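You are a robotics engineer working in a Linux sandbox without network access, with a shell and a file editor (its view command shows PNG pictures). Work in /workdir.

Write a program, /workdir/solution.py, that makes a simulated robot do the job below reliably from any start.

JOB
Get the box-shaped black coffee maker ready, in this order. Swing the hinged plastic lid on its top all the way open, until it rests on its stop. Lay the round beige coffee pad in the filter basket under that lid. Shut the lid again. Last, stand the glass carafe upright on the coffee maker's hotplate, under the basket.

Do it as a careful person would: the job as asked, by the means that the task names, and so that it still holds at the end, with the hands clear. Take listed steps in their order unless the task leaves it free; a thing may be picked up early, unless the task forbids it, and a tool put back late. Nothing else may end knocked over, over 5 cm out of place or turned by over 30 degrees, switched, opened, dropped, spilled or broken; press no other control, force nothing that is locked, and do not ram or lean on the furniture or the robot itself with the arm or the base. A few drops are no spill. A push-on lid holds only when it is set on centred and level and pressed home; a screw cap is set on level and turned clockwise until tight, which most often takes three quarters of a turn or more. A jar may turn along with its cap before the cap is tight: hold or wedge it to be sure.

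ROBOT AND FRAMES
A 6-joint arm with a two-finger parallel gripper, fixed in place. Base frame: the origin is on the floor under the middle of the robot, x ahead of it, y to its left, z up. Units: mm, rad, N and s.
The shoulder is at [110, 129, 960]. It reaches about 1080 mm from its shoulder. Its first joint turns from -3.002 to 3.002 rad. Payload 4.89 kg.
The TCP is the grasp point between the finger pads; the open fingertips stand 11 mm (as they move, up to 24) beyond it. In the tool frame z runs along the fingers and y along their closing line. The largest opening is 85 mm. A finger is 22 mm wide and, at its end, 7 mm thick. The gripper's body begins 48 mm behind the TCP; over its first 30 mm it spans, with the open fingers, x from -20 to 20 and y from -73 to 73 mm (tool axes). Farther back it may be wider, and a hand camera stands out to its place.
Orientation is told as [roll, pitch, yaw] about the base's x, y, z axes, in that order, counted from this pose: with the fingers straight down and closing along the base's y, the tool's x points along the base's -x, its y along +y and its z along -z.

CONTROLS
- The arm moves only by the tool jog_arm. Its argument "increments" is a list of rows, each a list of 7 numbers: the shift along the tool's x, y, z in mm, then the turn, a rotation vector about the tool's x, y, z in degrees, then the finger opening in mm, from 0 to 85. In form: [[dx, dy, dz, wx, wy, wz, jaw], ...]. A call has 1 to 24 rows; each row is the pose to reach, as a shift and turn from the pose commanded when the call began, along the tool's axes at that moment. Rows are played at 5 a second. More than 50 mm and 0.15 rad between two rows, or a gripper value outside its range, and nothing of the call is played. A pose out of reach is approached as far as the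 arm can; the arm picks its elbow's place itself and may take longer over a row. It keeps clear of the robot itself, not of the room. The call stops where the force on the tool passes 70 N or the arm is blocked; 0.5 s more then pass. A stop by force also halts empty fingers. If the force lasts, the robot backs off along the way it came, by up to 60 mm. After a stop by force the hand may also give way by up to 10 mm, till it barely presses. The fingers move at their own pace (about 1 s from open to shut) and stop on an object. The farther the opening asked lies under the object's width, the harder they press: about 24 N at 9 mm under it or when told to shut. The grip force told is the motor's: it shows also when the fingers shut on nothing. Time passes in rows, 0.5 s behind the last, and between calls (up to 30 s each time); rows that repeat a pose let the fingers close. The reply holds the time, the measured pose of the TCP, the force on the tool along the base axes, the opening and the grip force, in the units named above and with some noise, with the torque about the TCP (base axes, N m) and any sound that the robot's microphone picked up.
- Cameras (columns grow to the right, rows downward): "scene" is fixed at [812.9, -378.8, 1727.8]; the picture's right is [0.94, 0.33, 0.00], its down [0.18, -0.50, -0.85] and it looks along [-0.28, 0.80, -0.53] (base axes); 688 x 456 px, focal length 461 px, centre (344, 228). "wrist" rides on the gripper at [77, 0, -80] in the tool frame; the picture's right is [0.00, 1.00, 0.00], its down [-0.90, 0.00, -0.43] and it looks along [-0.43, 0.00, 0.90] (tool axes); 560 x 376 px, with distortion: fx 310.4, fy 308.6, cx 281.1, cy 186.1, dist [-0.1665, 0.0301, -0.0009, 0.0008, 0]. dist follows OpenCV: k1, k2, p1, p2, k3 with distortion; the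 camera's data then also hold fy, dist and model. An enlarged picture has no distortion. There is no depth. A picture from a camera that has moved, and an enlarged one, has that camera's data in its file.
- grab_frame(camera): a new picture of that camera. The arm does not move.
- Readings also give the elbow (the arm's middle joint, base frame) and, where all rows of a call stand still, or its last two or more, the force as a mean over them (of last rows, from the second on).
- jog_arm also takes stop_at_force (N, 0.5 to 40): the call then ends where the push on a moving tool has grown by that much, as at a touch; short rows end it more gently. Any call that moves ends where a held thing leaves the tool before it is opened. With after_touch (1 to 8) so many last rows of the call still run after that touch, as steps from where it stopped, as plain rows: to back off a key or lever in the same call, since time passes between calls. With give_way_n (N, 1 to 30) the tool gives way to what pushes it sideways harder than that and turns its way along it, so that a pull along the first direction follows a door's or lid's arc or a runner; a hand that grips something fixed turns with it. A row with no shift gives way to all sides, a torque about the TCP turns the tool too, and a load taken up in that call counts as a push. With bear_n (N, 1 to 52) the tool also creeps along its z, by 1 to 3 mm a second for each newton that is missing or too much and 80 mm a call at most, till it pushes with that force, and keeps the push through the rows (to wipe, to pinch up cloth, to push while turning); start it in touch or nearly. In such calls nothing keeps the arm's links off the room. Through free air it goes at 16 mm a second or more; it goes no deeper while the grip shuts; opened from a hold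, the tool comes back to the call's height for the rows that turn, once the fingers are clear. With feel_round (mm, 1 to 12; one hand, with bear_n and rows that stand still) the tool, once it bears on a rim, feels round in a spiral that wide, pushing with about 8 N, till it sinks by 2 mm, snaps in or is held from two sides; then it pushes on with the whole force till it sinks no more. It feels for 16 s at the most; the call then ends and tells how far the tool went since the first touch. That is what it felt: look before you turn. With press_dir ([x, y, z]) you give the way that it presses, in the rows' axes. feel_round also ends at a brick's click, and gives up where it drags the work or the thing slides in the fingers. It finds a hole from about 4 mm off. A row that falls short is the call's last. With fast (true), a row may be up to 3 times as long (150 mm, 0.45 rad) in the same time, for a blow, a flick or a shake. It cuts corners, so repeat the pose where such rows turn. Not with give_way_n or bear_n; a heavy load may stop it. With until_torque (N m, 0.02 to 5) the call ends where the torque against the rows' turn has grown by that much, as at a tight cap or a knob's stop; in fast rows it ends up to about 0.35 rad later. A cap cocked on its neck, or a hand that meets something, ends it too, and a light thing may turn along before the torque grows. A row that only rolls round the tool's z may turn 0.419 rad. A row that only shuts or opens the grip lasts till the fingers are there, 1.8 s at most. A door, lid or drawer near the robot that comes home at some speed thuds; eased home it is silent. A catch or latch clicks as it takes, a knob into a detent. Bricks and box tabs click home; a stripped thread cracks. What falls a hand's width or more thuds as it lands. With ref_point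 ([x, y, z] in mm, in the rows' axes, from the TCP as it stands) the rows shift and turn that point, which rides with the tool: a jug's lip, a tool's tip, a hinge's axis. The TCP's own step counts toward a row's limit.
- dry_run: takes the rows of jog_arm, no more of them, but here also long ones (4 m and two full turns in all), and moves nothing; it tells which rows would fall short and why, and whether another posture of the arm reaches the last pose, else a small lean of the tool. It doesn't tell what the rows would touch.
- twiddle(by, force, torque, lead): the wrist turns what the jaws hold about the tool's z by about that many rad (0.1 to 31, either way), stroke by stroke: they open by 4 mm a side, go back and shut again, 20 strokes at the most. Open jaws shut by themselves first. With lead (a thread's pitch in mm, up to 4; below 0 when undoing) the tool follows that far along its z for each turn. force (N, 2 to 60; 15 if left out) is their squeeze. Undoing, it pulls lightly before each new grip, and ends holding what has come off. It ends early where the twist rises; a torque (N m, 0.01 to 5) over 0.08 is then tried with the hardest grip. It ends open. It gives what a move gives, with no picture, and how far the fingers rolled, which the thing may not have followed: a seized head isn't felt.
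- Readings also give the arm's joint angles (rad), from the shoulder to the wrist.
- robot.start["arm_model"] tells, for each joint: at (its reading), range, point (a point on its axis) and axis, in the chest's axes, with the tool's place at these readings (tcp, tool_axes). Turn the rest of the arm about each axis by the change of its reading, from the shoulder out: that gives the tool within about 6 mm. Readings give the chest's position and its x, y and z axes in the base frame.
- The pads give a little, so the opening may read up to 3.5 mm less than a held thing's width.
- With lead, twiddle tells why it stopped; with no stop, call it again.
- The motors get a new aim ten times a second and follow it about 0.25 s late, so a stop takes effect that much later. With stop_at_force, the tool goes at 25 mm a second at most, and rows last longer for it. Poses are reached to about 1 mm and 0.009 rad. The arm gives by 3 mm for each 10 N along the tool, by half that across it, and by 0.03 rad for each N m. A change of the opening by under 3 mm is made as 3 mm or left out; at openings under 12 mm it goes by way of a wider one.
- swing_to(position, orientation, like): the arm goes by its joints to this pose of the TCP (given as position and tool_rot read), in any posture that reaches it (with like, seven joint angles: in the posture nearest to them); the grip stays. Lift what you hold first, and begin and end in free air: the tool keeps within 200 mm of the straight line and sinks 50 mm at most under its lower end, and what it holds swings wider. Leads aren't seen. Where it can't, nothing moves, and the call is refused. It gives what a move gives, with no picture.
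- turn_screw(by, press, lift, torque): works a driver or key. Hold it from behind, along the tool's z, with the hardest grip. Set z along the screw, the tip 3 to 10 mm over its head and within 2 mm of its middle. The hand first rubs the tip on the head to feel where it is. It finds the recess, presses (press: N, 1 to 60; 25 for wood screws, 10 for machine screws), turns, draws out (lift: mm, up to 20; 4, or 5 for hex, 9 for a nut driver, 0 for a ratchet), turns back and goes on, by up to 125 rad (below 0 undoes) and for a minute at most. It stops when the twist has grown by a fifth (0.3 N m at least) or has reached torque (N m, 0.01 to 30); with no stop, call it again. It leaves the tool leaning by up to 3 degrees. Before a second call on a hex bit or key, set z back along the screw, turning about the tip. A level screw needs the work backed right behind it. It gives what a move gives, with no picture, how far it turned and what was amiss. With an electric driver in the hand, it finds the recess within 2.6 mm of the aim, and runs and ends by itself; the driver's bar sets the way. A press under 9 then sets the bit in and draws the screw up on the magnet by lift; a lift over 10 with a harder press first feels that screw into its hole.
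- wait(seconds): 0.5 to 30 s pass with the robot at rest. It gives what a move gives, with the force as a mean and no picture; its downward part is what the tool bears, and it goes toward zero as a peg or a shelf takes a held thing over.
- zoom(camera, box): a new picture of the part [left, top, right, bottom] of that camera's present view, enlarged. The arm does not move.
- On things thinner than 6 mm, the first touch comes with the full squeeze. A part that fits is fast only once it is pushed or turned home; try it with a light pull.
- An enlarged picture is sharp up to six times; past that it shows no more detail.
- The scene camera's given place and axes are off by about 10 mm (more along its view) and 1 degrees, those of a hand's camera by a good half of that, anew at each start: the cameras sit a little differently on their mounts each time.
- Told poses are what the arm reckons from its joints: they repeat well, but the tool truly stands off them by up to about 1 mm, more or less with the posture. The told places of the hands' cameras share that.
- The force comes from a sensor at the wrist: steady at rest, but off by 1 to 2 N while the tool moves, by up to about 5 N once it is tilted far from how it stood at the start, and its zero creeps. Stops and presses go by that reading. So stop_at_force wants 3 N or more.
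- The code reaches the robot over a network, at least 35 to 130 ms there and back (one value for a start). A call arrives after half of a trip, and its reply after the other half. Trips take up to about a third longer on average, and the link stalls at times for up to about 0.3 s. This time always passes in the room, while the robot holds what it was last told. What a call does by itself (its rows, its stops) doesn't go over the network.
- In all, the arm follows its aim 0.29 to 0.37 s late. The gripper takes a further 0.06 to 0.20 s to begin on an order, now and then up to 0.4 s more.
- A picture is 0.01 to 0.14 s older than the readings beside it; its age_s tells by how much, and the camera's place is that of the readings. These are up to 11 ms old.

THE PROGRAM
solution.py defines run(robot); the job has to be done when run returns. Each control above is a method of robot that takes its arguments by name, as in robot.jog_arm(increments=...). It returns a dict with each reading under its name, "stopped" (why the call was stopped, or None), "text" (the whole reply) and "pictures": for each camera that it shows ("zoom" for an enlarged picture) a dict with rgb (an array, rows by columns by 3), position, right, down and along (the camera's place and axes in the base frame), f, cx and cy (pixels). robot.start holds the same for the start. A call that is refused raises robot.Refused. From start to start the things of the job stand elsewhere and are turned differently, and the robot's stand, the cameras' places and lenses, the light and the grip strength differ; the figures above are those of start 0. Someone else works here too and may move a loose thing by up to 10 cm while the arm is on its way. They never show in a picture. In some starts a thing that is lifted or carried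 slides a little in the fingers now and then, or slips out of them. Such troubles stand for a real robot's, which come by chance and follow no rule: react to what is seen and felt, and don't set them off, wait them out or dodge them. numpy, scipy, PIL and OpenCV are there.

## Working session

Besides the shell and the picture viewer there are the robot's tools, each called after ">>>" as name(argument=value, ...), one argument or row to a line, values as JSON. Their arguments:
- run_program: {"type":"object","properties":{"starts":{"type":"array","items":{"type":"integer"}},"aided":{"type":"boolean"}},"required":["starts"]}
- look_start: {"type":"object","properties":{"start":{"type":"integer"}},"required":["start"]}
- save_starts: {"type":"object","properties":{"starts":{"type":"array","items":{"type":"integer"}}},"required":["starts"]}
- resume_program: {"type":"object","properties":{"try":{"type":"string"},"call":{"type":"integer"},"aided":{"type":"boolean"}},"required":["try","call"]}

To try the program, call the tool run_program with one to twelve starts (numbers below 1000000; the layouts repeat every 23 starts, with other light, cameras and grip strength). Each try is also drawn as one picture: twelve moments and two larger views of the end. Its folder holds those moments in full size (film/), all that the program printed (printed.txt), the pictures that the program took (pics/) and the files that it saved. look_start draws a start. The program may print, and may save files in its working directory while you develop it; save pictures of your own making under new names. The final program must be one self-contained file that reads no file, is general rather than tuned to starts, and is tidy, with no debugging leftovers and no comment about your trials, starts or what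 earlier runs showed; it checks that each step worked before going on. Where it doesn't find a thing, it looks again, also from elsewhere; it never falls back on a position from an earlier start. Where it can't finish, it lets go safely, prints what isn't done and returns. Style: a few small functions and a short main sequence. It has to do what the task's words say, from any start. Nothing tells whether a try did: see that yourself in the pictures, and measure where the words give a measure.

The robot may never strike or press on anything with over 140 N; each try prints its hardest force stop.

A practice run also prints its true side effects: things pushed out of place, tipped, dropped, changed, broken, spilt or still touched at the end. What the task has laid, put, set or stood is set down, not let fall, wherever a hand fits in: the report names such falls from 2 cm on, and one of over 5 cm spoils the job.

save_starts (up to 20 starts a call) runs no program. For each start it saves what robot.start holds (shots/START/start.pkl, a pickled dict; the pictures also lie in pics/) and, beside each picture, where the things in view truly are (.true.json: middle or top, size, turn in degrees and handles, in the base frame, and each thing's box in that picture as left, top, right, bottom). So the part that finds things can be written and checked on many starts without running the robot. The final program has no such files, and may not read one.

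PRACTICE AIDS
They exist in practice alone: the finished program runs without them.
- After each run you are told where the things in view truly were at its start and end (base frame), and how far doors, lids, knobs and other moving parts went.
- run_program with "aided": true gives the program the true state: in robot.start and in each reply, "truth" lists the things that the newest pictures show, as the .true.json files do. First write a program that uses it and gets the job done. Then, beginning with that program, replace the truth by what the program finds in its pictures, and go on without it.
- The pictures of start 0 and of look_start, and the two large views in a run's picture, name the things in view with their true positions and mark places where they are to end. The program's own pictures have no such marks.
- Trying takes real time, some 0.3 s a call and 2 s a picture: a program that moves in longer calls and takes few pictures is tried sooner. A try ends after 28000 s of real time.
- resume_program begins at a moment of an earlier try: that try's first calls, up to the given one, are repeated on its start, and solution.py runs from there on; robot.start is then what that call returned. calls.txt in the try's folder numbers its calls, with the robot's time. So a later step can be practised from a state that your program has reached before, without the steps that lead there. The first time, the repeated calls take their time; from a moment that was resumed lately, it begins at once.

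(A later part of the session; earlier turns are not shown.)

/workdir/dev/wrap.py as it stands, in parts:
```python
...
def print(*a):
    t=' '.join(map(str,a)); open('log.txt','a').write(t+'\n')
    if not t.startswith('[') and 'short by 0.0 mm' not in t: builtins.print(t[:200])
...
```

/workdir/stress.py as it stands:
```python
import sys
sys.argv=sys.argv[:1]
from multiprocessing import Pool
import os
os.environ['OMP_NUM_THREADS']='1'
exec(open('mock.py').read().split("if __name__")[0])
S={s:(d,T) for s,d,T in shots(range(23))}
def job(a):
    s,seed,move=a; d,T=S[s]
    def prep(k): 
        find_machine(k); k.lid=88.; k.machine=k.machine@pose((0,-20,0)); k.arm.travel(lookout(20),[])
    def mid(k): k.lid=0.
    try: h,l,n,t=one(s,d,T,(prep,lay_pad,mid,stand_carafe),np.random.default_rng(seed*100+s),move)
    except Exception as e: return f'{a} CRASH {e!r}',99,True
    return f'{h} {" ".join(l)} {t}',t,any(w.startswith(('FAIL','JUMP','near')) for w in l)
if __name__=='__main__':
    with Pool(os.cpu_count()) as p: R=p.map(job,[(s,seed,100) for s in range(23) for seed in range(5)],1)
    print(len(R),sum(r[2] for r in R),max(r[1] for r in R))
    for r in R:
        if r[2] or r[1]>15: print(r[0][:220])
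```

```bash
cd /workdir && cat solution.py | sed -n 1,420p
```

```text
"""Get the coffee maker ready: open its lid, lay the pad in, shut the lid, stand the carafe on the hotplate.

Lengths are in mm and poses are 4 x 4 matrices. The coffee maker's frame has its origin on the counter under the
middle of the hotplate, x to its right and y to its back. The carafe's frame has its origin in the middle of its
foot and x towards its handle.
"""
import itertools
from types import SimpleNamespace

import cv2
import numpy as np
from scipy.optimize import least_squares
from scipy.spatial.transform import Rotation

UP = np.array([0.0, 0.0, 1.0])


class Trouble(Exception):
    """A step did not work."""


# ---------------------------------------------------------------- geometry

def unit(v):
    return v / np.linalg.norm(v, axis=-1, keepdims=True)


def pose(position=(0, 0, 0), turn=(0, 0, 0)):
    """A pose from a position and a rotation, given as a matrix or as a rotation vector."""
    T = np.eye(4)
    T[:3, :3] = turn if np.ndim(turn) == 2 else Rotation.from_rotvec(np.array(turn, float)).as_matrix()
    T[:3, 3] = position
    return T


def standing(x, y, z, degrees=0.0):
    return pose((x, y, z), (0, 0, np.radians(degrees)))


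def inverse(T):
    return np.linalg.inv(T)


def carry(T, points):
    return np.asarray(points, float) @ T[:3, :3].T + T[:3, 3]


def heading(v):
    return np.degrees(np.arctan2(v[1], v[0]))


def wrap(degrees):
    return (degrees + 180) % 360 - 180


def offset(A, B):
    """The shift and the rotation vector that lead from pose A to pose B, in A's axes."""
    D = inverse(A) @ B
    return D[:3, 3], Rotation.from_matrix(D[:3, :3]).as_rotvec()


def apart(A, B):
    return tuple(np.linalg.norm(part) for part in offset(A, B))


def line(corners, step=40.0, turn_step=0.12):
    """Poses along straight lines through the corners, without the first one."""
    poses = []
    for A, B in zip(corners, corners[1:]):
        shift, turn = offset(A, B)
        n = int(max(np.linalg.norm(shift) / step, np.linalg.norm(turn) / turn_step)) + 1
        poses += [A @ pose(shift * k / n, turn * k / n) for k in range(1, n + 1)]
    return poses


def hand_pose(point, azimuth, pitch, roll=0.0):
    """The hand pointing along an azimuth and pitched down. Unrolled, it closes level, with its camera below."""
    return pose(point, Rotation.from_euler("ZYZ", [azimuth, 90 + pitch, roll], degrees=True).as_matrix())


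def raised(T, height):
    return pose((0, 0, height)) @ T


def drawn_back(T, distance):
    return T @ pose((0, 0, -distance))


def ring(radius, z, n=48, x=0.0, y=0.0):
    a = np.arange(n) * 2 * np.pi / n
    return np.column_stack([x + radius * np.cos(a), y + radius * np.sin(a), np.full(n, float(z))])


def lattice(xs, ys, zs):
    return np.array(list(itertools.product(xs, ys, zs)), float)


def rounded(corners, radius):
    """Points on the convex body that reaches `radius` beyond the corners."""
    ball = np.vstack([ring(np.cos(a), np.sin(a), 12) for a in np.radians([-90, -60, -30, 0, 30, 60, 90])])
    return (np.asarray(corners, float)[:, None] + radius * ball).reshape(-1, 3)


# ---------------------------------------------------------------- the arm and the room

SHOULDER = np.array([60.0, 0.0, 960.0])
UPPER_ARM, FOREARM, SIDESTEP, WRIST, HAND = 425.0, 392.0, 134.0, 100.0, 242.0
JOINT_RANGE = np.array([[-2.8, -1.15, 0.25, -1.0, 0.3, -2.95], [2.8, 1.85, 2.8, 4.6, 2.8, 2.95]])
CAMERA_MOUNT = pose((77, 0, -80), Rotation.from_euler("YZ", [-25.5, 90], degrees=True).as_matrix())
HAND_BALLS = np.array([[0, 0, -85, 42], [0, 0, -125, 42], [0, 0, -165, 45], [0, 0, -205, 45], [0, 0, -242, 55],
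                       [83, 0, -93, 26], [55, 0, -112, 18], [-50, 0, -92, 28], [0, 48, -58, 26], [0, -48, -58, 26]])
JAW_OPEN = 85.0


def fingertip(opening):
    """How far the fingertips stand beyond the TCP at an opening."""
    return np.sqrt(57.15 ** 2 - (opening / 2 - 5) ** 2) - 32.4


def finger_balls(opening):
    return np.array([[0, side * (opening / 2 + 4), z, 14] for side in (-1, 1) for z in (8, -20)])


def joints_for(poses):
    """The joint angles, with elbow and wrist up, for a list of tool poses; the elbow is straight if out of reach."""
    T = np.asarray(poses).reshape(-1, 4, 4)
    x, y, z = T[:, :3, 0], T[:, :3, 1], T[:, :3, 2]
    centre = T[:, :3, 3] - HAND * z - SHOULDER
    q1 = np.arctan2(centre[:, 1], centre[:, 0]) - np.arcsin(np.minimum(SIDESTEP / np.hypot(*centre[:, :2].T), 1))
    out = np.column_stack([np.cos(q1), np.sin(q1), 0 * q1])
    side = np.cross(UP, out)
    axis = unit(np.cross(z, side))
    a, b = ((centre - WRIST * axis) * out).sum(1), (centre - WRIST * axis)[:, 2]
    q3 = np.arccos(np.clip((a * a + b * b - UPPER_ARM ** 2 - FOREARM ** 2) / (2 * UPPER_ARM * FOREARM), -1, 1))
    q2 = np.arctan2(a, b) - np.arctan2(FOREARM * np.sin(q3), UPPER_ARM + FOREARM * np.cos(q3))
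    q4 = (q2 + q3 + np.arctan2(axis[:, 2], (axis * out).sum(1)) + 1.3) % (2 * np.pi) - 1.3
    q6 = np.arctan2((axis * y).sum(1), -(axis * x).sum(1))
    return np.column_stack([q1, q2, q3, q4, np.arccos((z * side).sum(1)), q6])


def links_at(joints):
    """The tool poses, and balls (x, y, z, radius) that wrap the arm and the hand, for rows of joint angles."""
    q1, q2, q3, q4, q5, q6 = joints.T[:, :, None]
    out = np.hstack([np.cos(q1), np.sin(q1), 0 * q1])
    side = np.cross(UP, out)
    elbow = SHOULDER + UPPER_ARM * (out * np.sin(q2) + UP * np.cos(q2))
    wrist = elbow + FOREARM * (out * np.sin(q2 + q3) + UP * np.cos(q2 + q3))
    axis = out * np.cos(q2 + q3 - q4) - UP * np.sin(q2 + q3 - q4)
    z = side * np.cos(q5) - np.cross(axis, side) * np.sin(q5)
    x = -axis * np.cos(q6) - np.cross(z, axis) * np.sin(q6)
    T = np.tile(np.eye(4), (len(joints), 1, 1))
    T[:, :3] = np.stack([x, np.cross(z, x), z, wrist + SIDESTEP * side + WRIST * axis + HAND * z], axis=2)
    middles = [SHOULDER + (elbow - SHOULDER) * k + SIDESTEP * side for k in np.linspace(0, 1, 6)]
    middles += [elbow + (wrist - elbow) * k for k in np.linspace(0, 1, 7)] + [wrist + SIDESTEP * side]
    middles += [T[:, :3] @ np.append(ball[:3], 1) for ball in HAND_BALLS]
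    radii = np.array([70, 55, 55, 55, 55, 70, 65, 48, 45, 45, 45, 45, 55, 58, *HAND_BALLS[:, 3]], float)
    return T, np.dstack([np.stack(middles, axis=1), np.tile(radii, (len(joints), 1))])


def block(frame, xs, ys, zs):
    """A box as (pose of its middle, half sizes)."""
    limits = np.array([xs, ys, zs], float)
    return frame @ pose(limits.mean(1)), (limits[:, 1] - limits[:, 0]) / 2


ROBOT_BODY = [block(np.eye(4), (-164, -76), (-214, -126), (0, 1500)),
              block(np.eye(4), (-175, 25), (-225, -85), (1485, 1615)),
              block(np.eye(4), (-170, 200), (-210, 170), (0, 800))]


def furniture(machine):
    """The counters, walls, cupboards and appliances round the coffee maker."""
    return [block(machine, (-290, 870), (-155, 440), (-910, 0)),
            block(machine, (250, 870), (-2000, 440), (-910, 0)),
            block(machine, (850, 1000), (-2000, 440), (0, 1500)),
            block(machine, (-290, 870), (330, 600), (0, 1500)),
            block(machine, (-255, 275), (119, 440), (424, 1500)),
            block(machine @ standing(270, 101, 0, -45), (0, 390), (-35, 400), (424, 1500)),
            block(machine, (520, 870), (-685, -170), (455, 1500)),
            block(machine @ standing(520, 150, 0, -62), (0, 280), (-15, 260), (0, 205)),
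            block(machine, (170, 340), (150, 380), (0, 215)),
            block(machine, (-315, -85), (-105, 90), (0, 250))]


def gaps(balls, blocks):
    """For each row of balls, the distance to each of the blocks."""
    distances = np.empty((len(balls), len(blocks)))
    for k, (middle, half) in enumerate(blocks):
        beyond = np.abs(carry(inverse(middle), balls[..., :3])) - half
        distance = np.linalg.norm(np.maximum(beyond, 0), axis=-1) + np.minimum(beyond.max(-1), 0)
        distances[:, k] = (distance - balls[..., 3]).min(1)
    return distances


def clearances(joints, blocks, load=None):
    """For each row of joint angles, how far the arm (and a load of balls in the tool frame) keeps off each block.

    Further columns tell how far it keeps off itself, off the first joint's axis and off the ends of its joints.
    """
    T, balls = links_at(joints)
    if load is not None:
        middles = np.einsum("nij,kj->nki", T[:, :3, :3], load[:, :3]) + T[:, None, :3, 3]
        balls = np.hstack([balls, np.dstack([middles, np.tile(load[:, 3], (len(T), 1))])])
    own = np.linalg.norm(balls[:, :13, None, :3] - balls[:, None, 14:, :3], axis=-1)
    own = (own - balls[:, :13, None, 3] - balls[:, None, 14:, 3]).min((1, 2))
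    wrist = T[:, :3, 3] - HAND * T[:, :3, 2] - SHOULDER
    ahead = wrist[:, 0] * np.cos(joints[:, 0]) + wrist[:, 1] * np.sin(joints[:, 0])
    inside = ((joints >= JOINT_RANGE[0]) & (joints <= JOINT_RANGE[1])).all(1)
    return np.column_stack([gaps(balls, blocks + ROBOT_BODY), 5 * (own - 38), ahead - 60, np.where(inside, 999, -999)])


def clearance(joints, blocks, load=None):
    return clearances(joints, blocks, load).min(1)


def passable(poses, blocks, margin=12.0):
    """Whether the arm can follow these poses without a jump and keep its distance."""
    joints = joints_for(poses)
    return (np.abs(np.diff(joints, axis=0)) < 0.6).all() and clearance(joints, blocks).min() >= margin


def joint_line(corners):
    return np.vstack([np.linspace(a, b, int(np.abs(b - a).max() / 0.04) + 2) for a, b in zip(corners, corners[1:])])


def joint_route(start, goal, blocks, load, margin=30.0):
    """Joint angles that lead to the goal, directly or by a short clear detour; or None.

    Branches grow from both ends until they meet. Near the ends the arm may be as close to a thing as it is there.
    """
    ends = np.array([np.clip(start, *JOINT_RANGE), goal])
    slack = clearances(ends, blocks, load) - 2

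    def clear(a, b):
        way = joint_line([a, b])
        needed = (slack + 60 * np.abs(way[:, None, :5] - ends[:, :5]).max(2, keepdims=True)).min(1)
        return (clearances(way, blocks, load) >= np.minimum(needed, margin)).all()

    def joined(tree, via):
        nearest = sorted(tree[1:], key=lambda branch: np.linalg.norm(branch[-1] - via))
        return next((branch + [via] for branch in tree[:1] + nearest[:2] if clear(branch[-1], via)), None)

    if clear(*ends):
        return joint_line(ends)
    rng, trees = np.random.default_rng(0), [[[end]] for end in ends]
    scatter = rng.normal(size=(600, 6)) * rng.uniform(0.05, 0.6, (600, 1))
    vias = start + (goal - start) * rng.random((600, 1)) + scatter
    vias = vias[clearance(vias, blocks, load) >= margin]
    for via in sorted(vias, key=lambda via: np.linalg.norm(via - ends, axis=1).sum()):
        there, back = branches = [joined(tree, via) for tree in trees]
        if there and back:
            return joint_line(there + back[::-1])
        for tree, branch in zip(trees, branches):
            tree += [branch] if branch else []
    return None


class Arm:
    """Moves the tool to poses in the base frame and keeps the latest readings."""

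    def __init__(self, robot):
        self.robot = robot
        self.jaw = JAW_OPEN
        self.read(robot.start)

    def read(self, reply):
        turn = Rotation.from_euler("xyz", reply["tool_rot"]).as_matrix() @ np.diag([-1.0, 1.0, -1.0])
        self.tool = pose(reply["position"], turn)
        self.force = np.array(reply["force"], float)
        self.opening = reply["opening"]
        self.stopped = reply["stopped"]
        self.joints = np.delete(reply["joint angles"], 2)

    def in_posture(self):
        """Whether elbow and wrist are up, as the planning takes them to be."""
        return np.abs(joints_for(self.tool) - self.joints).max() < 0.5

    def play(self, poses, **options):
        rows = []
        for T in poses:
            shift, turn = offset(self.tool, T)
            rows.append([*shift.tolist(), *np.degrees(turn).tolist(), float(self.jaw)])
        self.read(self.robot.jog_arm(increments=rows, **options))

    def follow(self, corners, step=40.0, touch=None):
        """Go through the corners in straight lines. Tells whether something stopped the tool on the way."""
        options = {"stop_at_force": touch} if touch else {}
        ahead = line([self.tool, *corners], step, min(0.12, step / 200))
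        while ahead:
            if not self.in_posture():
                raise Trouble("the arm is not in its usual posture")
            lead_in = line([self.tool, ahead[0]], 48.0, 0.14)
            count = max(25 - len(lead_in), 1)
            self.play((lead_in + ahead[1:count])[:24], **options)
            ahead = ahead[count:]
            if self.stopped:
                return True
        return False

    def move(self, *corners, step=40.0, touch=None):
        """Go through the corners, on a way that should be free."""
        if self.follow(corners, step, touch):
            raise Trouble("the arm was stopped on its way")
        distance, angle = apart(self.tool, corners[-1])
        if distance > 8 or angle > 0.08:
            raise Trouble("the arm fell short")

    def travel(self, goals, blocks):
        """Go through free air, round the blocks, to the first goal that can be reached. Tells whether one can."""
        start, goals, fingers = joints_for(self.tool)[0], joints_for(goals), finger_balls(self.jaw)
        routes = (joint_route(start, goal, blocks, fingers) for goal in goals[clearance(goals, []) > 0])
        route = next((route for route in routes if route is not None), None)
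        if route is None:
            return False
        poses, corners = links_at(route)[0], [self.tool]
        for T, following in zip(poses, poses[1:]):
            distance, angle = apart(corners[-1], following)
            if distance > 39 or angle > 0.115:
                corners.append(T)
        self.move(*corners[1:], *[poses[-1]] * 3)
        return True

    def set_jaw(self, opening):
        self.jaw = float(np.clip(opening, 0, JAW_OPEN))
        self.play([self.tool] * 4)


# ---------------------------------------------------------------- pictures

class View:
    """A picture with its camera; `mount` corrects the camera's told pose."""

    def __init__(self, picture, mount=np.eye(4)):
        self.rgb = np.asarray(picture["rgb"], np.float32)
        axes = np.column_stack([picture["right"], picture["down"], picture["along"]])
        self.told = pose(picture["position"], Rotation.from_matrix(axes).as_matrix())
        self.camera = self.told @ mount
        self.focal = np.array([picture["f"], picture.get("fy") or picture["f"]])
        self.centre = np.array([picture["cx"], picture["cy"]]) - 0.5
        self.lens = np.array(picture["dist"] if "dist" in picture else np.zeros(5), float)
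        self.light = np.log(self.rgb.mean(2) + 8)
        self.hidden = np.zeros(self.light.shape, np.uint8)

    def project(self, points):
        seen = (points - self.camera[:3, 3]) @ self.camera[:3, :3]
        x, y = np.moveaxis(seen[..., :2] / np.maximum(seen[..., 2:], 1.0), -1, 0)
        k1, k2, p1, p2, k3 = self.lens
        r2 = x * x + y * y
        scale = 1 + r2 * (k1 + r2 * (k2 + r2 * k3)) + 2 * p1 * y + 2 * p2 * x
        pixels = np.stack([x * scale + p2 * r2, y * scale + p1 * r2], axis=-1) * self.focal + self.centre
        return np.clip(pixels, -9999, 9999)

    def sample(self, image, pixels):
        """The image's values at a 2-D array of pixels; NaN where nothing is seen."""
        image = np.where(self.hidden, np.nan, image).astype(np.float32)
        return cv2.remap(image, pixels.astype(np.float32), None, cv2.INTER_LINEAR, borderValue=np.nan)

    def hull(self, points):
        """The indices of the points that form the outline of a convex body."""
        return cv2.convexHull(self.project(points).astype(np.float32), returnPoints=False)[:, 0]

    def cover(self, points):
        """A mask of the pixels that a convex body covers."""
        outline = np.round(self.project(points[self.hull(points)]) * 8).astype(np.int32)
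        return cv2.fillConvexPoly(np.zeros_like(self.hidden), outline, 1, shift=3)

    def hide_fingers(self, tool, opening):
        tip = fingertip(opening)
        for side in (-1, 1):
            inner = opening / 2 - 2
            pad = lattice((-13, 13), (side * inner, side * (inner + 14)), (tip + 2, tip - 42))
            knuckle = lattice((-21, 21), (side * (inner - 6), side * 78), (tip - 38, -75))
            self.hidden |= self.cover(carry(tool, pad)) | self.cover(carry(tool, knuckle))


def floor_grid(middle, half, step):
    """A square grid of level points round a point."""
    steps = np.arange(-half, half + step / 2, step)
    x, y = np.meshgrid(steps, steps)
    return np.dstack([x, y, 0 * x]) + middle


def search(views, marks_of, middle, half, step, turns, allowed=None):
    """The level pose near `middle` at which marks (image, points, weight) score best in the views, and that score."""
    marks = [(view, image, points, weight / len(views)) for view in views for image, points, weight in marks_of(view)]
    border = int(max(np.hypot(*points[:, :2].T).max() for _, _, points, _ in marks) / step) + 1
    wide = floor_grid(middle, half + border * step, step)
    places = wide[border:-border, border:-border]
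    size = len(places)
    scores = np.zeros((len(turns), size, size), np.float32)
    for view, image, points, weight in marks:
        for z in np.unique(points[:, 2]):
            layer = np.nan_to_num(view.sample(image, view.project(wide + z * UP))) * (weight / len(points))
            for score, turn in zip(scores, turns):
                shifts = carry(standing(0, 0, 0, turn), points[points[:, 2] == z])[:, :2] / step
                for i, j in np.round(shifts).astype(int) + border:
                    score += layer[j:j + size, i:i + size]
    if allowed is not None:
        scores[:, ~allowed(places)] = -np.inf
    k, j, i = np.unravel_index(scores.argmax(), scores.shape)
    return standing(*places[j, i], turns[k]), float(scores.max())


def outline(view, parts, spacing=5.0):
    """Points on the visible outline of a set of convex parts, with their outward directions in the picture."""
    points, normals = [], []
    for part in parts:
        corners = part[view.hull(part)]
        pixels = view.project(corners)
        for a, b, along in zip(corners, np.roll(corners, -1, 0), np.roll(pixels, -1, 0) - pixels):
            n = int(min(np.linalg.norm(along), 1000) / spacing + 0.7)
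            points += [a + (b - a) * (k + 0.5) / n for k in range(n)]
            normals += [(along[1], -along[0])] * n
    points, normals = np.reshape(points, (-1, 3)), unit(np.reshape(normals, (-1, 2)))
    if not len(points):
        return points, normals
    covered = np.max([view.cover(part) for part in parts], axis=0)
    free = view.sample(covered, (view.project(points) + 3 * normals)[None])[0] == 0
    return points[free], normals[free]
```

```bash
cd /workdir && cat > solution.py <<'EOF'
def run(robot):
    print("STOPPED:", robot.start["stopped"])
    print(robot.start["text"])
    robot.grab_frame(camera="wrist")
EOF
cat why.py | head -20
```

```text
exec(open("stress.py").read().split("\nif __name__")[0])
def setup(s,C=None,P=None):
    d,T=S[s]; W=install(d,T); k=W['k']=Kitchen(Fake(d)); find_machine(k); k.lid=88.; k.machine=k.machine@pose((0,-20,0)); k.arm.travel(lookout(20),[])
    if C: k.places[CARAFE.name]=k.room@standing(C[0],C[1],0,C[2])
    if P: p=carry(k.room,(*P,0)); k.places[PAD.name]=standing(*p,bearing(p))
    return k
def why(k,thing,grips):
    pl=k.places[thing.name]; print(' dist',np.linalg.norm((pl[:3,3]-SHOULDER)[:2]).round())
    poses=pl@np.array(grips); q=joints_for(poses); ins=((q>=JOINT_RANGE[0])&(q<=JOINT_RANGE[1])).all(1)
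    c=np.minimum(clearance(q,k.obstacles(thing)),clearance(joints_for(drawn_back(poses,100)),k.obstacles(thing)))
    print(' inside',ins.sum(),'of',len(q),'best',np.sort(c)[::-1][:4], 'q3 max',q[:,2].max().round(2))
    return poses,q,c
if __name__=='__main__':
  for s,C in ((1,(661,-555,-31)),(1,(681,-545,-40)),(5,(611,-861,102))):
    k=setup(s,C); print(s,C); why(k,CARAFE,CARAFE.grips+CARAFE.other_grips)
  for s,C,P in ((16,(340,-500,156),(633,-225)),(16,(340,-500,156),(591,-212)),(20,(340,-600,149),(622,-235)),(20,(340,-600,149),(658,-326)),(20,(340,-600,149),(603,-210))):
    k=setup(s,C,P); print(s,P); why(k,PAD,PAD.grips+PAD.other_grips); why(k,PAD,pad_grips((42,36),(180,)))
  for s,C,P in ((15,(451,-691,56),(677,-277)),(22,(483,-497,-29),(636,-255)),(22,(432,-499,-3),(672,-389))):
    k=setup(s,C,P); print(s,P); pl=k.places[PAD.name]; plan=plan_home(k,PAD,pl); home=bool(plan)
    plan=plan or choose(k,PAD,pl,PAD.grips+PAD.other_grips,ways_aside(k,PAD,pl)); g=plan[0]
```

>>> resume_program(
  try="029_start238",
  call=76,
)

```text
start 238: the program ran to its end; ended at 140 s after 1 calls; force stops 0; side effects: none; picture: runs/031_start238/film.png
truly, at the start (base frame, mm): coffee maker lid middle [392.0, 668.0, 1152.0], turned to -0.0 degrees (shut 0.0, open 88.0); coffee pad middle [916.0, 373.0, 918.0], turned -54.0 degrees; coffee carafe middle [936.0, 84.0, 966.0], turned -112.0 degrees; coffee maker hotplate top [392.0, 632.0, 948.0], turned 0.0 degrees
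truly, at the end (base frame, mm): coffee maker lid middle [394.0, 746.0, 1262.0], turned to 87.9 degrees (shut 0.0, open 88.0); coffee pad middle [818.0, 353.0, 918.0], turned -52.0 degrees; coffee carafe middle [936.0, 84.0, 966.0], turned -112.0 degrees; coffee maker hotplate top [393.0, 615.0, 947.0], turned 0.0 degrees; toaster browning dial middle [966.0, 628.0, 948.0], turned to 100.0 degrees (shut 0.0, open 250.0)
truly, parts that move: coffee maker lid turns from 0 (shut) to 88 (open) degrees: -0 at the start, -0 to 87.9 on the way, 87.9 at the end; coffee maker power switch turns from 0 (shut) to 50 (open) degrees: -0 at the start, -0 to -0 on the way, -0 at the end; toaster browning dial turns from 0 (shut) to 250 (open) degrees: 100 at the start, 100 to 100 on the way, 100 at the end; crockery cupboard cutlery drawer slides from 0 (shut) to 440 (open) mm: 0 at the start, 0 to 0 on the way, 0 at the end; kettle lid turns from 0 (shut) to 82 (open) degrees: -0 at the start, -0 to -0 on the way, -0 at the end; tea cupboard teaspoon drawer slides from 0 (shut) to 400 (open) mm: 0 at the start, 0 to 0 on the way, 0 at the end; hand soap dispenser pump slides from 0 (shut) to 15 (open) mm: -0 at the start, -0 to -0 on the way, -0 at the end; toaster lever slides from 0 (shut) to 76 (open) mm: -0 at the start, -0 to -0 on the way, -0 at the end
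STOPPED: stopped in row 8: the held thing left the tool; the commanded pose is now the measured one
clock: 140.0
position: [736.4, 335.5, 955.9]
tool_rot: [0.001, -0.36, 0.452]
force: [0.6, 0.6, -0.3]
ft_torque: [-0.09, 0.13, -0.03]
opening: 55.5
finger_force: 0.3
joint angles: [0.26, 0.527, 0.0, 1.518, 2.398, 1.501, -0.182]
elbow: [264.9, 62.0, 1327.2]
joints allow a turn about the tool's z of: [3.142, -2.793]
chest position: [0.1, 0.0, 959.9]
chest axes: [[1.0, 0.0, -0.0001], [0.0, 1.0, 0.0], [0.0001, 0.0, 1.0]]
stopped in row 8: the held thing left the tool; the commanded pose is now the measured one
```

>>> resume_program(
  try="030_start252",
  call=77,
)

```text
start 252: the program ran to its end; ended at 143 s after 1 calls; force stops 0; side effects: none; picture: runs/032_start252/film.png
truly, at the start (base frame, mm): coffee maker lid middle [537.0, 407.0, 1152.0], turned to -0.0 degrees (shut 0.0, open 88.0); coffee pad middle [726.0, -283.0, 918.0], turned -31.0 degrees; coffee carafe middle [522.0, -345.0, 966.0], turned -72.0 degrees; coffee maker hotplate top [512.0, 382.0, 948.0], turned -45.0 degrees; mug middle [703.0, 441.0, 1399.0], turned 23.0 degrees; mug middle [637.0, 507.0, 1399.0], turned 65.0 degrees
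truly, at the end (base frame, mm): coffee maker lid middle [590.0, 460.0, 1262.0], turned to 87.9 degrees (shut 0.0, open 88.0); coffee pad middle [685.0, -92.0, 918.0], turned -33.0 degrees; filter basket top [500.0, 370.0, 1089.0], turned -45.0 degrees; coffee maker hotplate top [498.0, 368.0, 947.0], turned -45.0 degrees; toaster browning dial middle [915.0, -26.0, 948.0], turned to 100.0 degrees (shut 0.0, open 250.0); coffee maker power switch middle [467.0, 287.0, 926.0], turned to -0.0 degrees (shut 0.0, open 50.0); toaster lever middle [1041.0, -33.0, 1033.0], slid to -0.0 (shut 0.0, open 76.0); toaster middle [1058.0, -39.0, 1005.0], turned -107.0 degrees; coffee maker middle [524.0, 394.0, 1030.0], turned -45.0 degrees
truly, parts that move: coffee maker lid turns from 0 (shut) to 88 (open) degrees: -0 at the start, -0 to 87.9 on the way, 87.9 at the end; coffee maker power switch turns from 0 (shut) to 50 (open) degrees: -0 at the start, -0 to -0 on the way, -0 at the end; toaster browning dial turns from 0 (shut) to 250 (open) degrees: 100 at the start, 100 to 100 on the way, 100 at the end; crockery cupboard cutlery drawer slides from 0 (shut) to 440 (open) mm: 0 at the start, 0 to 0 on the way, 0 at the end; kettle lid turns from 0 (shut) to 82 (open) degrees: -0 at the start, -0 to -0 on the way, -0 at the end; tea cupboard teaspoon drawer slides from 0 (shut) to 400 (open) mm: 0 at the start, 0 to 0 on the way, 0 at the end; toaster lever slides from 0 (shut) to 76 (open) mm: -0 at the start, -0 to -0 on the way, -0 at the end
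STOPPED: stopped in row 12: the held thing left the tool; the commanded pose is now the measured one
clock: 142.6
position: [660.3, 8.0, 953.1]
tool_rot: [-0.005, 0.002, -0.163]
force: [0.1, 0.3, 0.2]
ft_torque: [-0.04, 0.01, -0.03]
opening: 55.2
finger_force: 0.0
joint angles: [-0.209, 0.316, 0.0, 1.7, 2.014, 1.576, -0.047]
elbow: [191.1, -20.9, 1364.0]
joints allow a turn about the tool's z of: [2.967, -2.967]
chest position: [0.0, -0.1, 959.9]
chest axes: [[1.0, 0.0001, 0.0], [-0.0001, 1.0, 0.0], [0.0, 0.0, 1.0]]
stopped in row 12: the held thing left the tool; the commanded pose is now the measured one
```

>>> resume_program(
  try="029_start233",
  call=33,
)

```text
start 233: the program ran to its end; ended at 75 s after 1 calls; force stops 0; side effects: none; picture: runs/033_start233/film.png
truly, at the start (base frame, mm): coffee maker lid middle [784.0, 160.0, 1152.0], turned to -0.0 degrees (shut 0.0, open 88.0); coffee pad middle [924.0, -331.0, 918.0], turned -51.0 degrees; coffee carafe middle [649.0, -674.0, 966.0], turned 16.0 degrees; coffee maker hotplate top [760.0, 135.0, 948.0], turned -45.0 degrees
truly, at the end (base frame, mm): coffee maker lid middle [821.0, 193.0, 1257.0], turned to 74.6 degrees (shut 0.0, open 88.0); coffee pad middle [924.0, -331.0, 918.0], turned -51.0 degrees; filter basket top [746.0, 121.0, 1089.0], turned -46.0 degrees; coffee carafe middle [649.0, -674.0, 966.0], turned 16.0 degrees; coffee maker hotplate top [744.0, 119.0, 947.0], turned -46.0 degrees; kettle lid middle [621.0, 245.0, 1130.0], turned to -0.0 degrees (shut 0.0, open 82.0); coffee maker middle [770.0, 144.0, 1030.0], turned -46.0 degrees; coffee maker power switch middle [711.0, 39.0, 926.0], turned to -0.0 degrees (shut 0.0, open 50.0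); kettle middle [606.0, 268.0, 1029.0], turned 125.0 degrees; coffee tray middle [688.0, 201.0, 918.0], turned -47.0 degrees; kettle base middle [624.0, 242.0, 926.0], turned 125.0 degrees; mug middle [884.0, 260.0, 1399.0], turned 65.0 degrees; mug middle [826.0, 318.0, 1399.0], turned 55.0 degrees; mug middle [950.0, 193.0, 1399.0], turned 23.0 degrees; mug middle [744.0, 380.0, 1399.0], turned 135.0 degrees; mug middle [1024.0, 119.0, 1399.0], turned 23.0 degrees
truly, parts that move: coffee maker lid turns from 0 (shut) to 88 (open) degrees: -0 at the start, -0 to 74.8 on the way, 74.6 at the end; coffee maker power switch turns from 0 (shut) to 50 (open) degrees: -0 at the start, -0 to -0 on the way, -0 at the end; toaster browning dial turns from 0 (shut) to 250 (open) degrees: 100 at the start, 100 to 100 on the way, 100 at the end; crockery cupboard cutlery drawer slides from 0 (shut) to 440 (open) mm: 0 at the start, 0 to 0 on the way, 0 at the end; kettle lid turns from 0 (shut) to 82 (open) degrees: -0 at the start, -0 to -0 on the way, -0 at the end; tea cupboard teaspoon drawer slides from 0 (shut) to 400 (open) mm: 0 at the start, 0 to 0 on the way, 0 at the end
STOPPED: None
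clock: 75.1
position: [702.4, 80.1, 1140.1]
tool_rot: [0.024, 0.002, -0.801]
force: [0.1, -0.4, -0.4]
mean force: [-0.18, -0.15, -0.12]
ft_torque: [0.07, 0.01, -0.01]
opening: 30.0
finger_force: 0.1
joint angles: [-0.093, 0.328, 0.0, 1.196, 1.539, 1.552, 0.709]
elbow: [196.9, -6.0, 1361.8]
out of reach, approached as far as the arm can: row 1 (row 1: the arm can't take that pose from this posture; short by 0.0 mm and 0.052 rad)
joints allow a turn about the tool's z of: [2.269, -3.665]
chest position: [-0.0, 0.1, 960.0]
chest axes: [[1.0, 0.0, 0.0], [0.0, 1.0, 0.0], [0.0, 0.0, 1.0]]
```

```bash
cd /workdir && cp final_v1.py solution.py && cmp solution.py final_v1.py && echo restored; ls -d runs/03*; for r in runs/03[1-9]*; do echo "== $r"; cat $r/printed.txt; done
```

```text
restored
runs/030_start252
runs/031_start238
runs/032_start252
runs/033_start233
== runs/031_start238
STOPPED: stopped in row 8: the held thing left the tool; the commanded pose is now the measured one
clock: 140.0
position: [736.4, 335.5, 955.9]
tool_rot: [0.001, -0.36, 0.452]
force: [0.6, 0.6, -0.3]
ft_torque: [-0.09, 0.13, -0.03]
opening: 55.5
finger_force: 0.3
joint angles: [0.26, 0.527, 0.0, 1.518, 2.398, 1.501, -0.182]
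elbow: [264.9, 62.0, 1327.2]
joints allow a turn about the tool's z of: [3.142, -2.793]
chest position: [0.1, 0.0, 959.9]
chest axes: [[1.0, 0.0, -0.0001], [0.0, 1.0, 0.0], [0.0001, 0.0, 1.0]]
stopped in row 8: the held thing left the tool; the commanded pose is now the measured one
== runs/032_start252
STOPPED: stopped in row 12: the held thing left the tool; the commanded pose is now the measured one
clock: 142.6
position: [660.3, 8.0, 953.1]
tool_rot: [-0.005, 0.002, -0.163]
force: [0.1, 0.3, 0.2]
ft_torque: [-0.04, 0.01, -0.03]
opening: 55.2
finger_force: 0.0
joint angles: [-0.209, 0.316, 0.0, 1.7, 2.014, 1.576, -0.047]
elbow: [191.1, -20.9, 1364.0]
joints allow a turn about the tool's z of: [2.967, -2.967]
chest position: [0.0, -0.1, 959.9]
chest axes: [[1.0, 0.0001, 0.0], [-0.0001, 1.0, 0.0], [0.0, 0.0, 1.0]]
stopped in row 12: the held thing left the tool; the commanded pose is now the measured one
== runs/033_start233
STOPPED: None
clock: 75.1
position: [702.4, 80.1, 1140.1]
tool_rot: [0.024, 0.002, -0.801]
force: [0.1, -0.4, -0.4]
mean force: [-0.18, -0.15, -0.12]
ft_torque: [0.07, 0.01, -0.01]
opening: 30.0
finger_force: 0.1
joint angles: [-0.093, 0.328, 0.0, 1.196, 1.539, 1.552, 0.709]
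elbow: [196.9, -6.0, 1361.8]
out of reach, approached as far as the arm can: row 1 (row 1: the arm can't take that pose from this posture; short by 0.0 mm and 0.052 rad)
joints allow a turn about the tool's z of: [2.269, -3.665]
chest position: [-0.0, 0.1, 960.0]
chest axes: [[1.0, 0.0, 0.0], [0.0, 1.0, 0.0], [0.0, 0.0, 1.0]]
```

```bash
cd /workdir && cat > solution.py <<'EOF'
def run(robot):
    print("STOPPED:", robot.start["stopped"])
    print(robot.start["text"])
    robot.grab_frame(camera="wrist")
EOF
for r in 028_start107 028_start108 028_start116; do echo "== $r"; tail -15 runs/$r/printed.txt | cut -c1-250; done; cat dev/wrap.py | head -40
```

```text
== 028_start107
The coffee maker is ready.
== 028_start108
The coffee maker is ready.
== 028_start116
The coffee maker is ready.
LOG=dict(views=[]); LAST={}
import builtins
def print(*a):
    t=' '.join(map(str,a)); open('log.txt','a').write(t+'\n')
    if not t.startswith('[') and 'short by 0.0 mm' not in t: builtins.print(t[:200])
class Spy:
    def __init__(s,r): s.r=r; s.start=r.start; s.Refused=r.Refused; s.n=0
    def __getattr__(s,name):
        f=getattr(s.r,name)
        def g(**k):
            s.n+=1; r=f(**k)
            if r.get('truth') and name in('grab_frame','zoom'): LAST.clear(); LAST.update(truth(r))
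            if r.get('stopped') and name=='jog_arm' and not (k.get('stop_at_force') and 'force on the tool changed' in r['stopped'] and np.abs(np.array(k['increments'][0][:3])).max()<2): print(f'   [{s.n}] stop:',r['stopped'][11:34],r['force'],r['opening'])
            elif name=='jog_arm' and 'out of reach' in r['text']: print(f'   [{s.n}]',[l for l in r['text'].split('\n') if 'out of reach' in l],r['joint angles'])
            return r
        return g
def spy(name,after=None):
    f=globals()[name]
    def g(*a,**k):
        r=f(*a,**k)
        try: print(f'[{SPY.n}]',name,after(r,*a) if after else '')
        except Exception as e: print(name,'spy',repr(e))
        return r
    globals()[name]=g
def lid_true():
    t=LAST['coffee maker lid']; return {k:v for k,v in t.items() if k not in('name','size','box','foot_top_z','centre','handles')}
def err(E,T): a,b=offset(T,E); return f'{a} {np.degrees(b[2]):.1f}'
def spy_machine(r,k):
    h=LAST.get('coffee maker hotplate') if LAST else None
    return f'lid {k.lid:.1f} in room {err(k.machine,k.room)}'+(f' true lid {lid_true()} err {err(k.machine,true_machine(LAST))}' if h else '')
def keep_views():
    f=Kitchen.snap
    def g(self,*a):
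        v=f(self,*a); LOG['views'].append(dict(n=SPY.n,rgb=v.rgb.astype(np.uint8),d={k:x for k,x in v.__dict__.items() if k not in('rgb','light')},tool=self.arm.tool,opening=self.arm.opening,truth=dict(LAST),machine=self.machine,room=self.room,lid=self.lid,places=dict(self.places))); return v
    Kitchen.snap=g
```

>>> resume_program(
  try="027_start108",
  call=159,
)

```text
start 108: the program ran to its end; ended at 287 s after 1 calls; force stops 0; side effects: carafe is still touched; picture: runs/034_start108/film.png
truly, at the start (base frame, mm): coffee maker lid middle [442.0, 618.0, 1152.0], turned to -0.0 degrees (shut 0.0, open 88.0); coffee pad middle [983.0, 381.0, 918.0], turned -124.0 degrees; coffee carafe middle [821.0, 274.0, 966.0], turned -103.0 degrees; coffee maker hotplate top [442.0, 582.0, 948.0], turned 0.0 degrees
truly, at the end (base frame, mm): coffee maker lid middle [442.0, 599.0, 1152.0], turned to -0.0 degrees (shut 0.0, open 88.0); filter basket top [441.0, 567.0, 1089.0], turned -1.0 degrees; coffee carafe middle [558.0, 468.0, 993.0], turned -93.0 degrees; coffee maker hotplate top [441.0, 564.0, 947.0], turned -1.0 degrees; coffee maker power switch middle [475.0, 485.0, 926.0], turned to -0.0 degrees (shut 0.0, open 50.0); coffee maker middle [442.0, 601.0, 1030.0], turned -1.0 degrees; coffee tray middle [344.0, 583.0, 918.0], turned -2.0 degrees; kettle lid middle [266.0, 567.0, 1130.0], turned to -0.0 degrees (shut 0.0, open 82.0); kettle base middle [270.0, 567.0, 926.0], turned 170.0 degrees; kettle middle [239.0, 572.0, 1029.0], turned 170.0 degrees; tea cupboard teaspoon drawer middle [335.0, 654.0, 768.0], slid to 0.0 (shut 0.0, open 400.0)
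truly, parts that move: coffee maker lid turns from 0 (shut) to 88 (open) degrees: -0 at the start, -0 to 88 on the way, -0 at the end; coffee maker power switch turns from 0 (shut) to 50 (open) degrees: -0 at the start, -0 to -0 on the way, -0 at the end; toaster browning dial turns from 0 (shut) to 250 (open) degrees: 100 at the start, 100 to 100 on the way, 100 at the end; crockery cupboard cutlery drawer slides from 0 (shut) to 440 (open) mm: 0 at the start, 0 to 0 on the way, 0 at the end; kettle lid turns from 0 (shut) to 82 (open) degrees: -0 at the start, -0 to -0 on the way, -0 at the end; tea cupboard teaspoon drawer slides from 0 (shut) to 400 (open) mm: 0 at the start, 0 to 0 on the way, 0 at the end; hand soap dispenser pump slides from 0 (shut) to 15 (open) mm: -0 at the start, -0 to -0 on the way, -0 at the end; toaster lever slides from 0 (shut) to 76 (open) mm: -0 at the start, -0 to -0 on the way, -0 at the end
STOPPED: stopped in row 13: the force on the tool changed by as much as was asked; the commanded pose now lies on the row's line, as far along as the tool got
clock: 287.3
position: [545.6, 426.7, 1056.8]
tool_rot: [-0.003, -1.052, 1.56]
force: [-1.0, -0.6, -1.7]
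ft_torque: [-0.21, -0.04, -0.21]
opening: 14.0
finger_force: 27.9
joint angles: [0.166, 0.23, 0.0, 1.958, 2.491, 0.545, -1.223]
elbow: [153.9, 23.0, 1373.9]
joints allow a turn about the tool's z of: [4.189, -1.745]
chest position: [-0.0, 0.0, 960.1]
chest axes: [[1.0, 0.0, 0.0], [0.0, 1.0, 0.0], [0.0, 0.0, 1.0]]
stopped in row 13: the force on the tool changed by as much as was asked; the commanded pose now lies on the row's line, as far along as the tool got
```

>>> resume_program(
  try="027_start116",
  call=141,
)

```text
start 116: the program ran to its end; ended at 263 s after 1 calls; force stops 0; side effects: carafe is still touched; picture: runs/035_start116/film.png
truly, at the start (base frame, mm): coffee maker lid middle [442.0, 668.0, 1152.0], turned to -0.0 degrees (shut 0.0, open 88.0); coffee pad middle [785.0, 423.0, 918.0], turned 169.0 degrees; coffee carafe middle [1089.0, 82.0, 966.0], turned -19.0 degrees; coffee maker hotplate top [442.0, 632.0, 948.0], turned 0.0 degrees
truly, at the end (base frame, mm): coffee maker lid middle [442.0, 645.0, 1152.0], turned to -0.0 degrees (shut 0.0, open 88.0); filter basket top [442.0, 613.0, 1089.0], turned -1.0 degrees; coffee carafe middle [561.0, 502.0, 990.0], turned -92.0 degrees; coffee maker hotplate top [442.0, 610.0, 947.0], turned -1.0 degrees; coffee maker power switch middle [475.0, 530.0, 926.0], turned to -0.0 degrees (shut 0.0, open 50.0); coffee maker middle [442.0, 647.0, 1030.0], turned -1.0 degrees; coffee tray middle [344.0, 628.0, 918.0], turned -2.0 degrees; kettle lid middle [266.0, 618.0, 1130.0], turned to -0.0 degrees (shut 0.0, open 82.0); kettle base middle [270.0, 618.0, 926.0], turned 172.0 degrees; kettle middle [238.0, 622.0, 1029.0], turned 172.0 degrees; tea cupboard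 teaspoon drawer middle [335.0, 704.0, 768.0], slid to 0.0 (shut 0.0, open 400.0)
truly, parts that move: coffee maker lid turns from 0 (shut) to 88 (open) degrees: -0 at the start, -0 to 88 on the way, -0 at the end; coffee maker power switch turns from 0 (shut) to 50 (open) degrees: -0 at the start, -0 to -0 on the way, -0 at the end; toaster browning dial turns from 0 (shut) to 250 (open) degrees: 100 at the start, 100 to 100 on the way, 100 at the end; crockery cupboard cutlery drawer slides from 0 (shut) to 440 (open) mm: 0 at the start, 0 to 0 on the way, 0 at the end; kettle lid turns from 0 (shut) to 82 (open) degrees: -0 at the start, -0 to -0 on the way, -0 at the end; tea cupboard teaspoon drawer slides from 0 (shut) to 400 (open) mm: 0 at the start, 0 to 0 on the way, 0 at the end; toaster lever slides from 0 (shut) to 76 (open) mm: -0 at the start, -0 to -0 on the way, -0 at the end
STOPPED: stopped in row 10: the force on the tool changed by as much as was asked; the commanded pose now lies on the row's line, as far along as the tool got
clock: 263.0
position: [557.6, 463.3, 1055.8]
tool_rot: [-0.003, -1.052, 1.564]
force: [0.8, -1.8, 1.1]
ft_torque: [0.1, 0.12, -0.07]
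opening: 13.9
finger_force: 19.9
joint angles: [0.229, 0.307, 0.0, 1.883, 2.587, 0.567, -1.112]
elbow: [183.9, 36.1, 1365.0]
joints allow a turn about the tool's z of: [4.189, -1.92]
chest position: [-0.1, 0.3, 959.9]
chest axes: [[1.0, 0.0, 0.0], [0.0, 1.0, 0.0001], [0.0, -0.0001, 1.0]]
stopped in row 10: the force on the tool changed by as much as was asked; the commanded pose now lies on the row's line, as far along as the tool got
```

>>> resume_program(
  try="027_start116",
  call=176,
)

```text
start 116: the program ran to its end; ended at 330 s after 1 calls; force stops 0; side effects: carafe is still touched; picture: runs/036_start116/film.png
truly, at the start (base frame, mm): coffee maker lid middle [442.0, 668.0, 1152.0], turned to -0.0 degrees (shut 0.0, open 88.0); coffee pad middle [785.0, 423.0, 918.0], turned 169.0 degrees; coffee carafe middle [1089.0, 82.0, 966.0], turned -19.0 degrees; coffee maker hotplate top [442.0, 632.0, 948.0], turned 0.0 degrees
truly, at the end (base frame, mm): coffee maker lid middle [442.0, 645.0, 1152.0], turned to -0.0 degrees (shut 0.0, open 88.0); coffee carafe middle [490.0, 564.0, 1021.0], turned -90.0 degrees; coffee maker hotplate top [442.0, 610.0, 947.0], turned -1.0 degrees; coffee maker power switch middle [475.0, 530.0, 926.0], turned to -0.0 degrees (shut 0.0, open 50.0); coffee maker middle [442.0, 647.0, 1030.0], turned -1.0 degrees; coffee tray middle [344.0, 628.0, 918.0], turned -2.0 degrees; kettle lid middle [266.0, 618.0, 1130.0], turned to -0.0 degrees (shut 0.0, open 82.0); kettle middle [238.0, 622.0, 1029.0], turned 172.0 degrees; kettle base middle [270.0, 618.0, 926.0], turned 172.0 degrees; tea cupboard teaspoon drawer middle [335.0, 704.0, 768.0], slid to 0.0 (shut 0.0, open 400.0);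 kettle base cord middle [286.0, 869.0, 935.0]
truly, parts that move: coffee maker lid turns from 0 (shut) to 88 (open) degrees: -0 at the start, -0 to -0 on the way, -0 at the end; coffee maker power switch turns from 0 (shut) to 50 (open) degrees: -0 at the start, -0 to -0 on the way, -0 at the end; kettle lid turns from 0 (shut) to 82 (open) degrees: -0 at the start, -0 to -0 on the way, -0 at the end; tea cupboard teaspoon drawer slides from 0 (shut) to 400 (open) mm: 0 at the start, 0 to 0 on the way, 0 at the end
STOPPED: None
clock: 329.5
position: [490.2, 501.1, 1055.3]
tool_rot: [0.003, -1.049, 1.559]
force: [0.4, -0.4, -3.0]
ft_torque: [-0.11, 0.07, -0.02]
opening: 13.3
finger_force: 19.9
joint angles: [0.335, 0.258, 0.0, 1.99, 2.779, 0.616, -0.946]
elbow: [159.9, 42.1, 1371.0]
joints allow a turn about the tool's z of: [4.014, -2.094]
chest position: [-0.1, 0.3, 959.9]
chest axes: [[1.0, 0.0, 0.0], [0.0, 1.0, -0.0001], [0.0, 0.0001, 1.0]]
```

```bash
cd /workdir && cp final_v1.py solution.py && cmp solution.py final_v1.py && cmp solution.py runs/030_start252/solution.py && cmp solution.py runs/027_start104/solution.py && echo "restored, same as the tried program"
```

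```text
restored, same as the tried program
```

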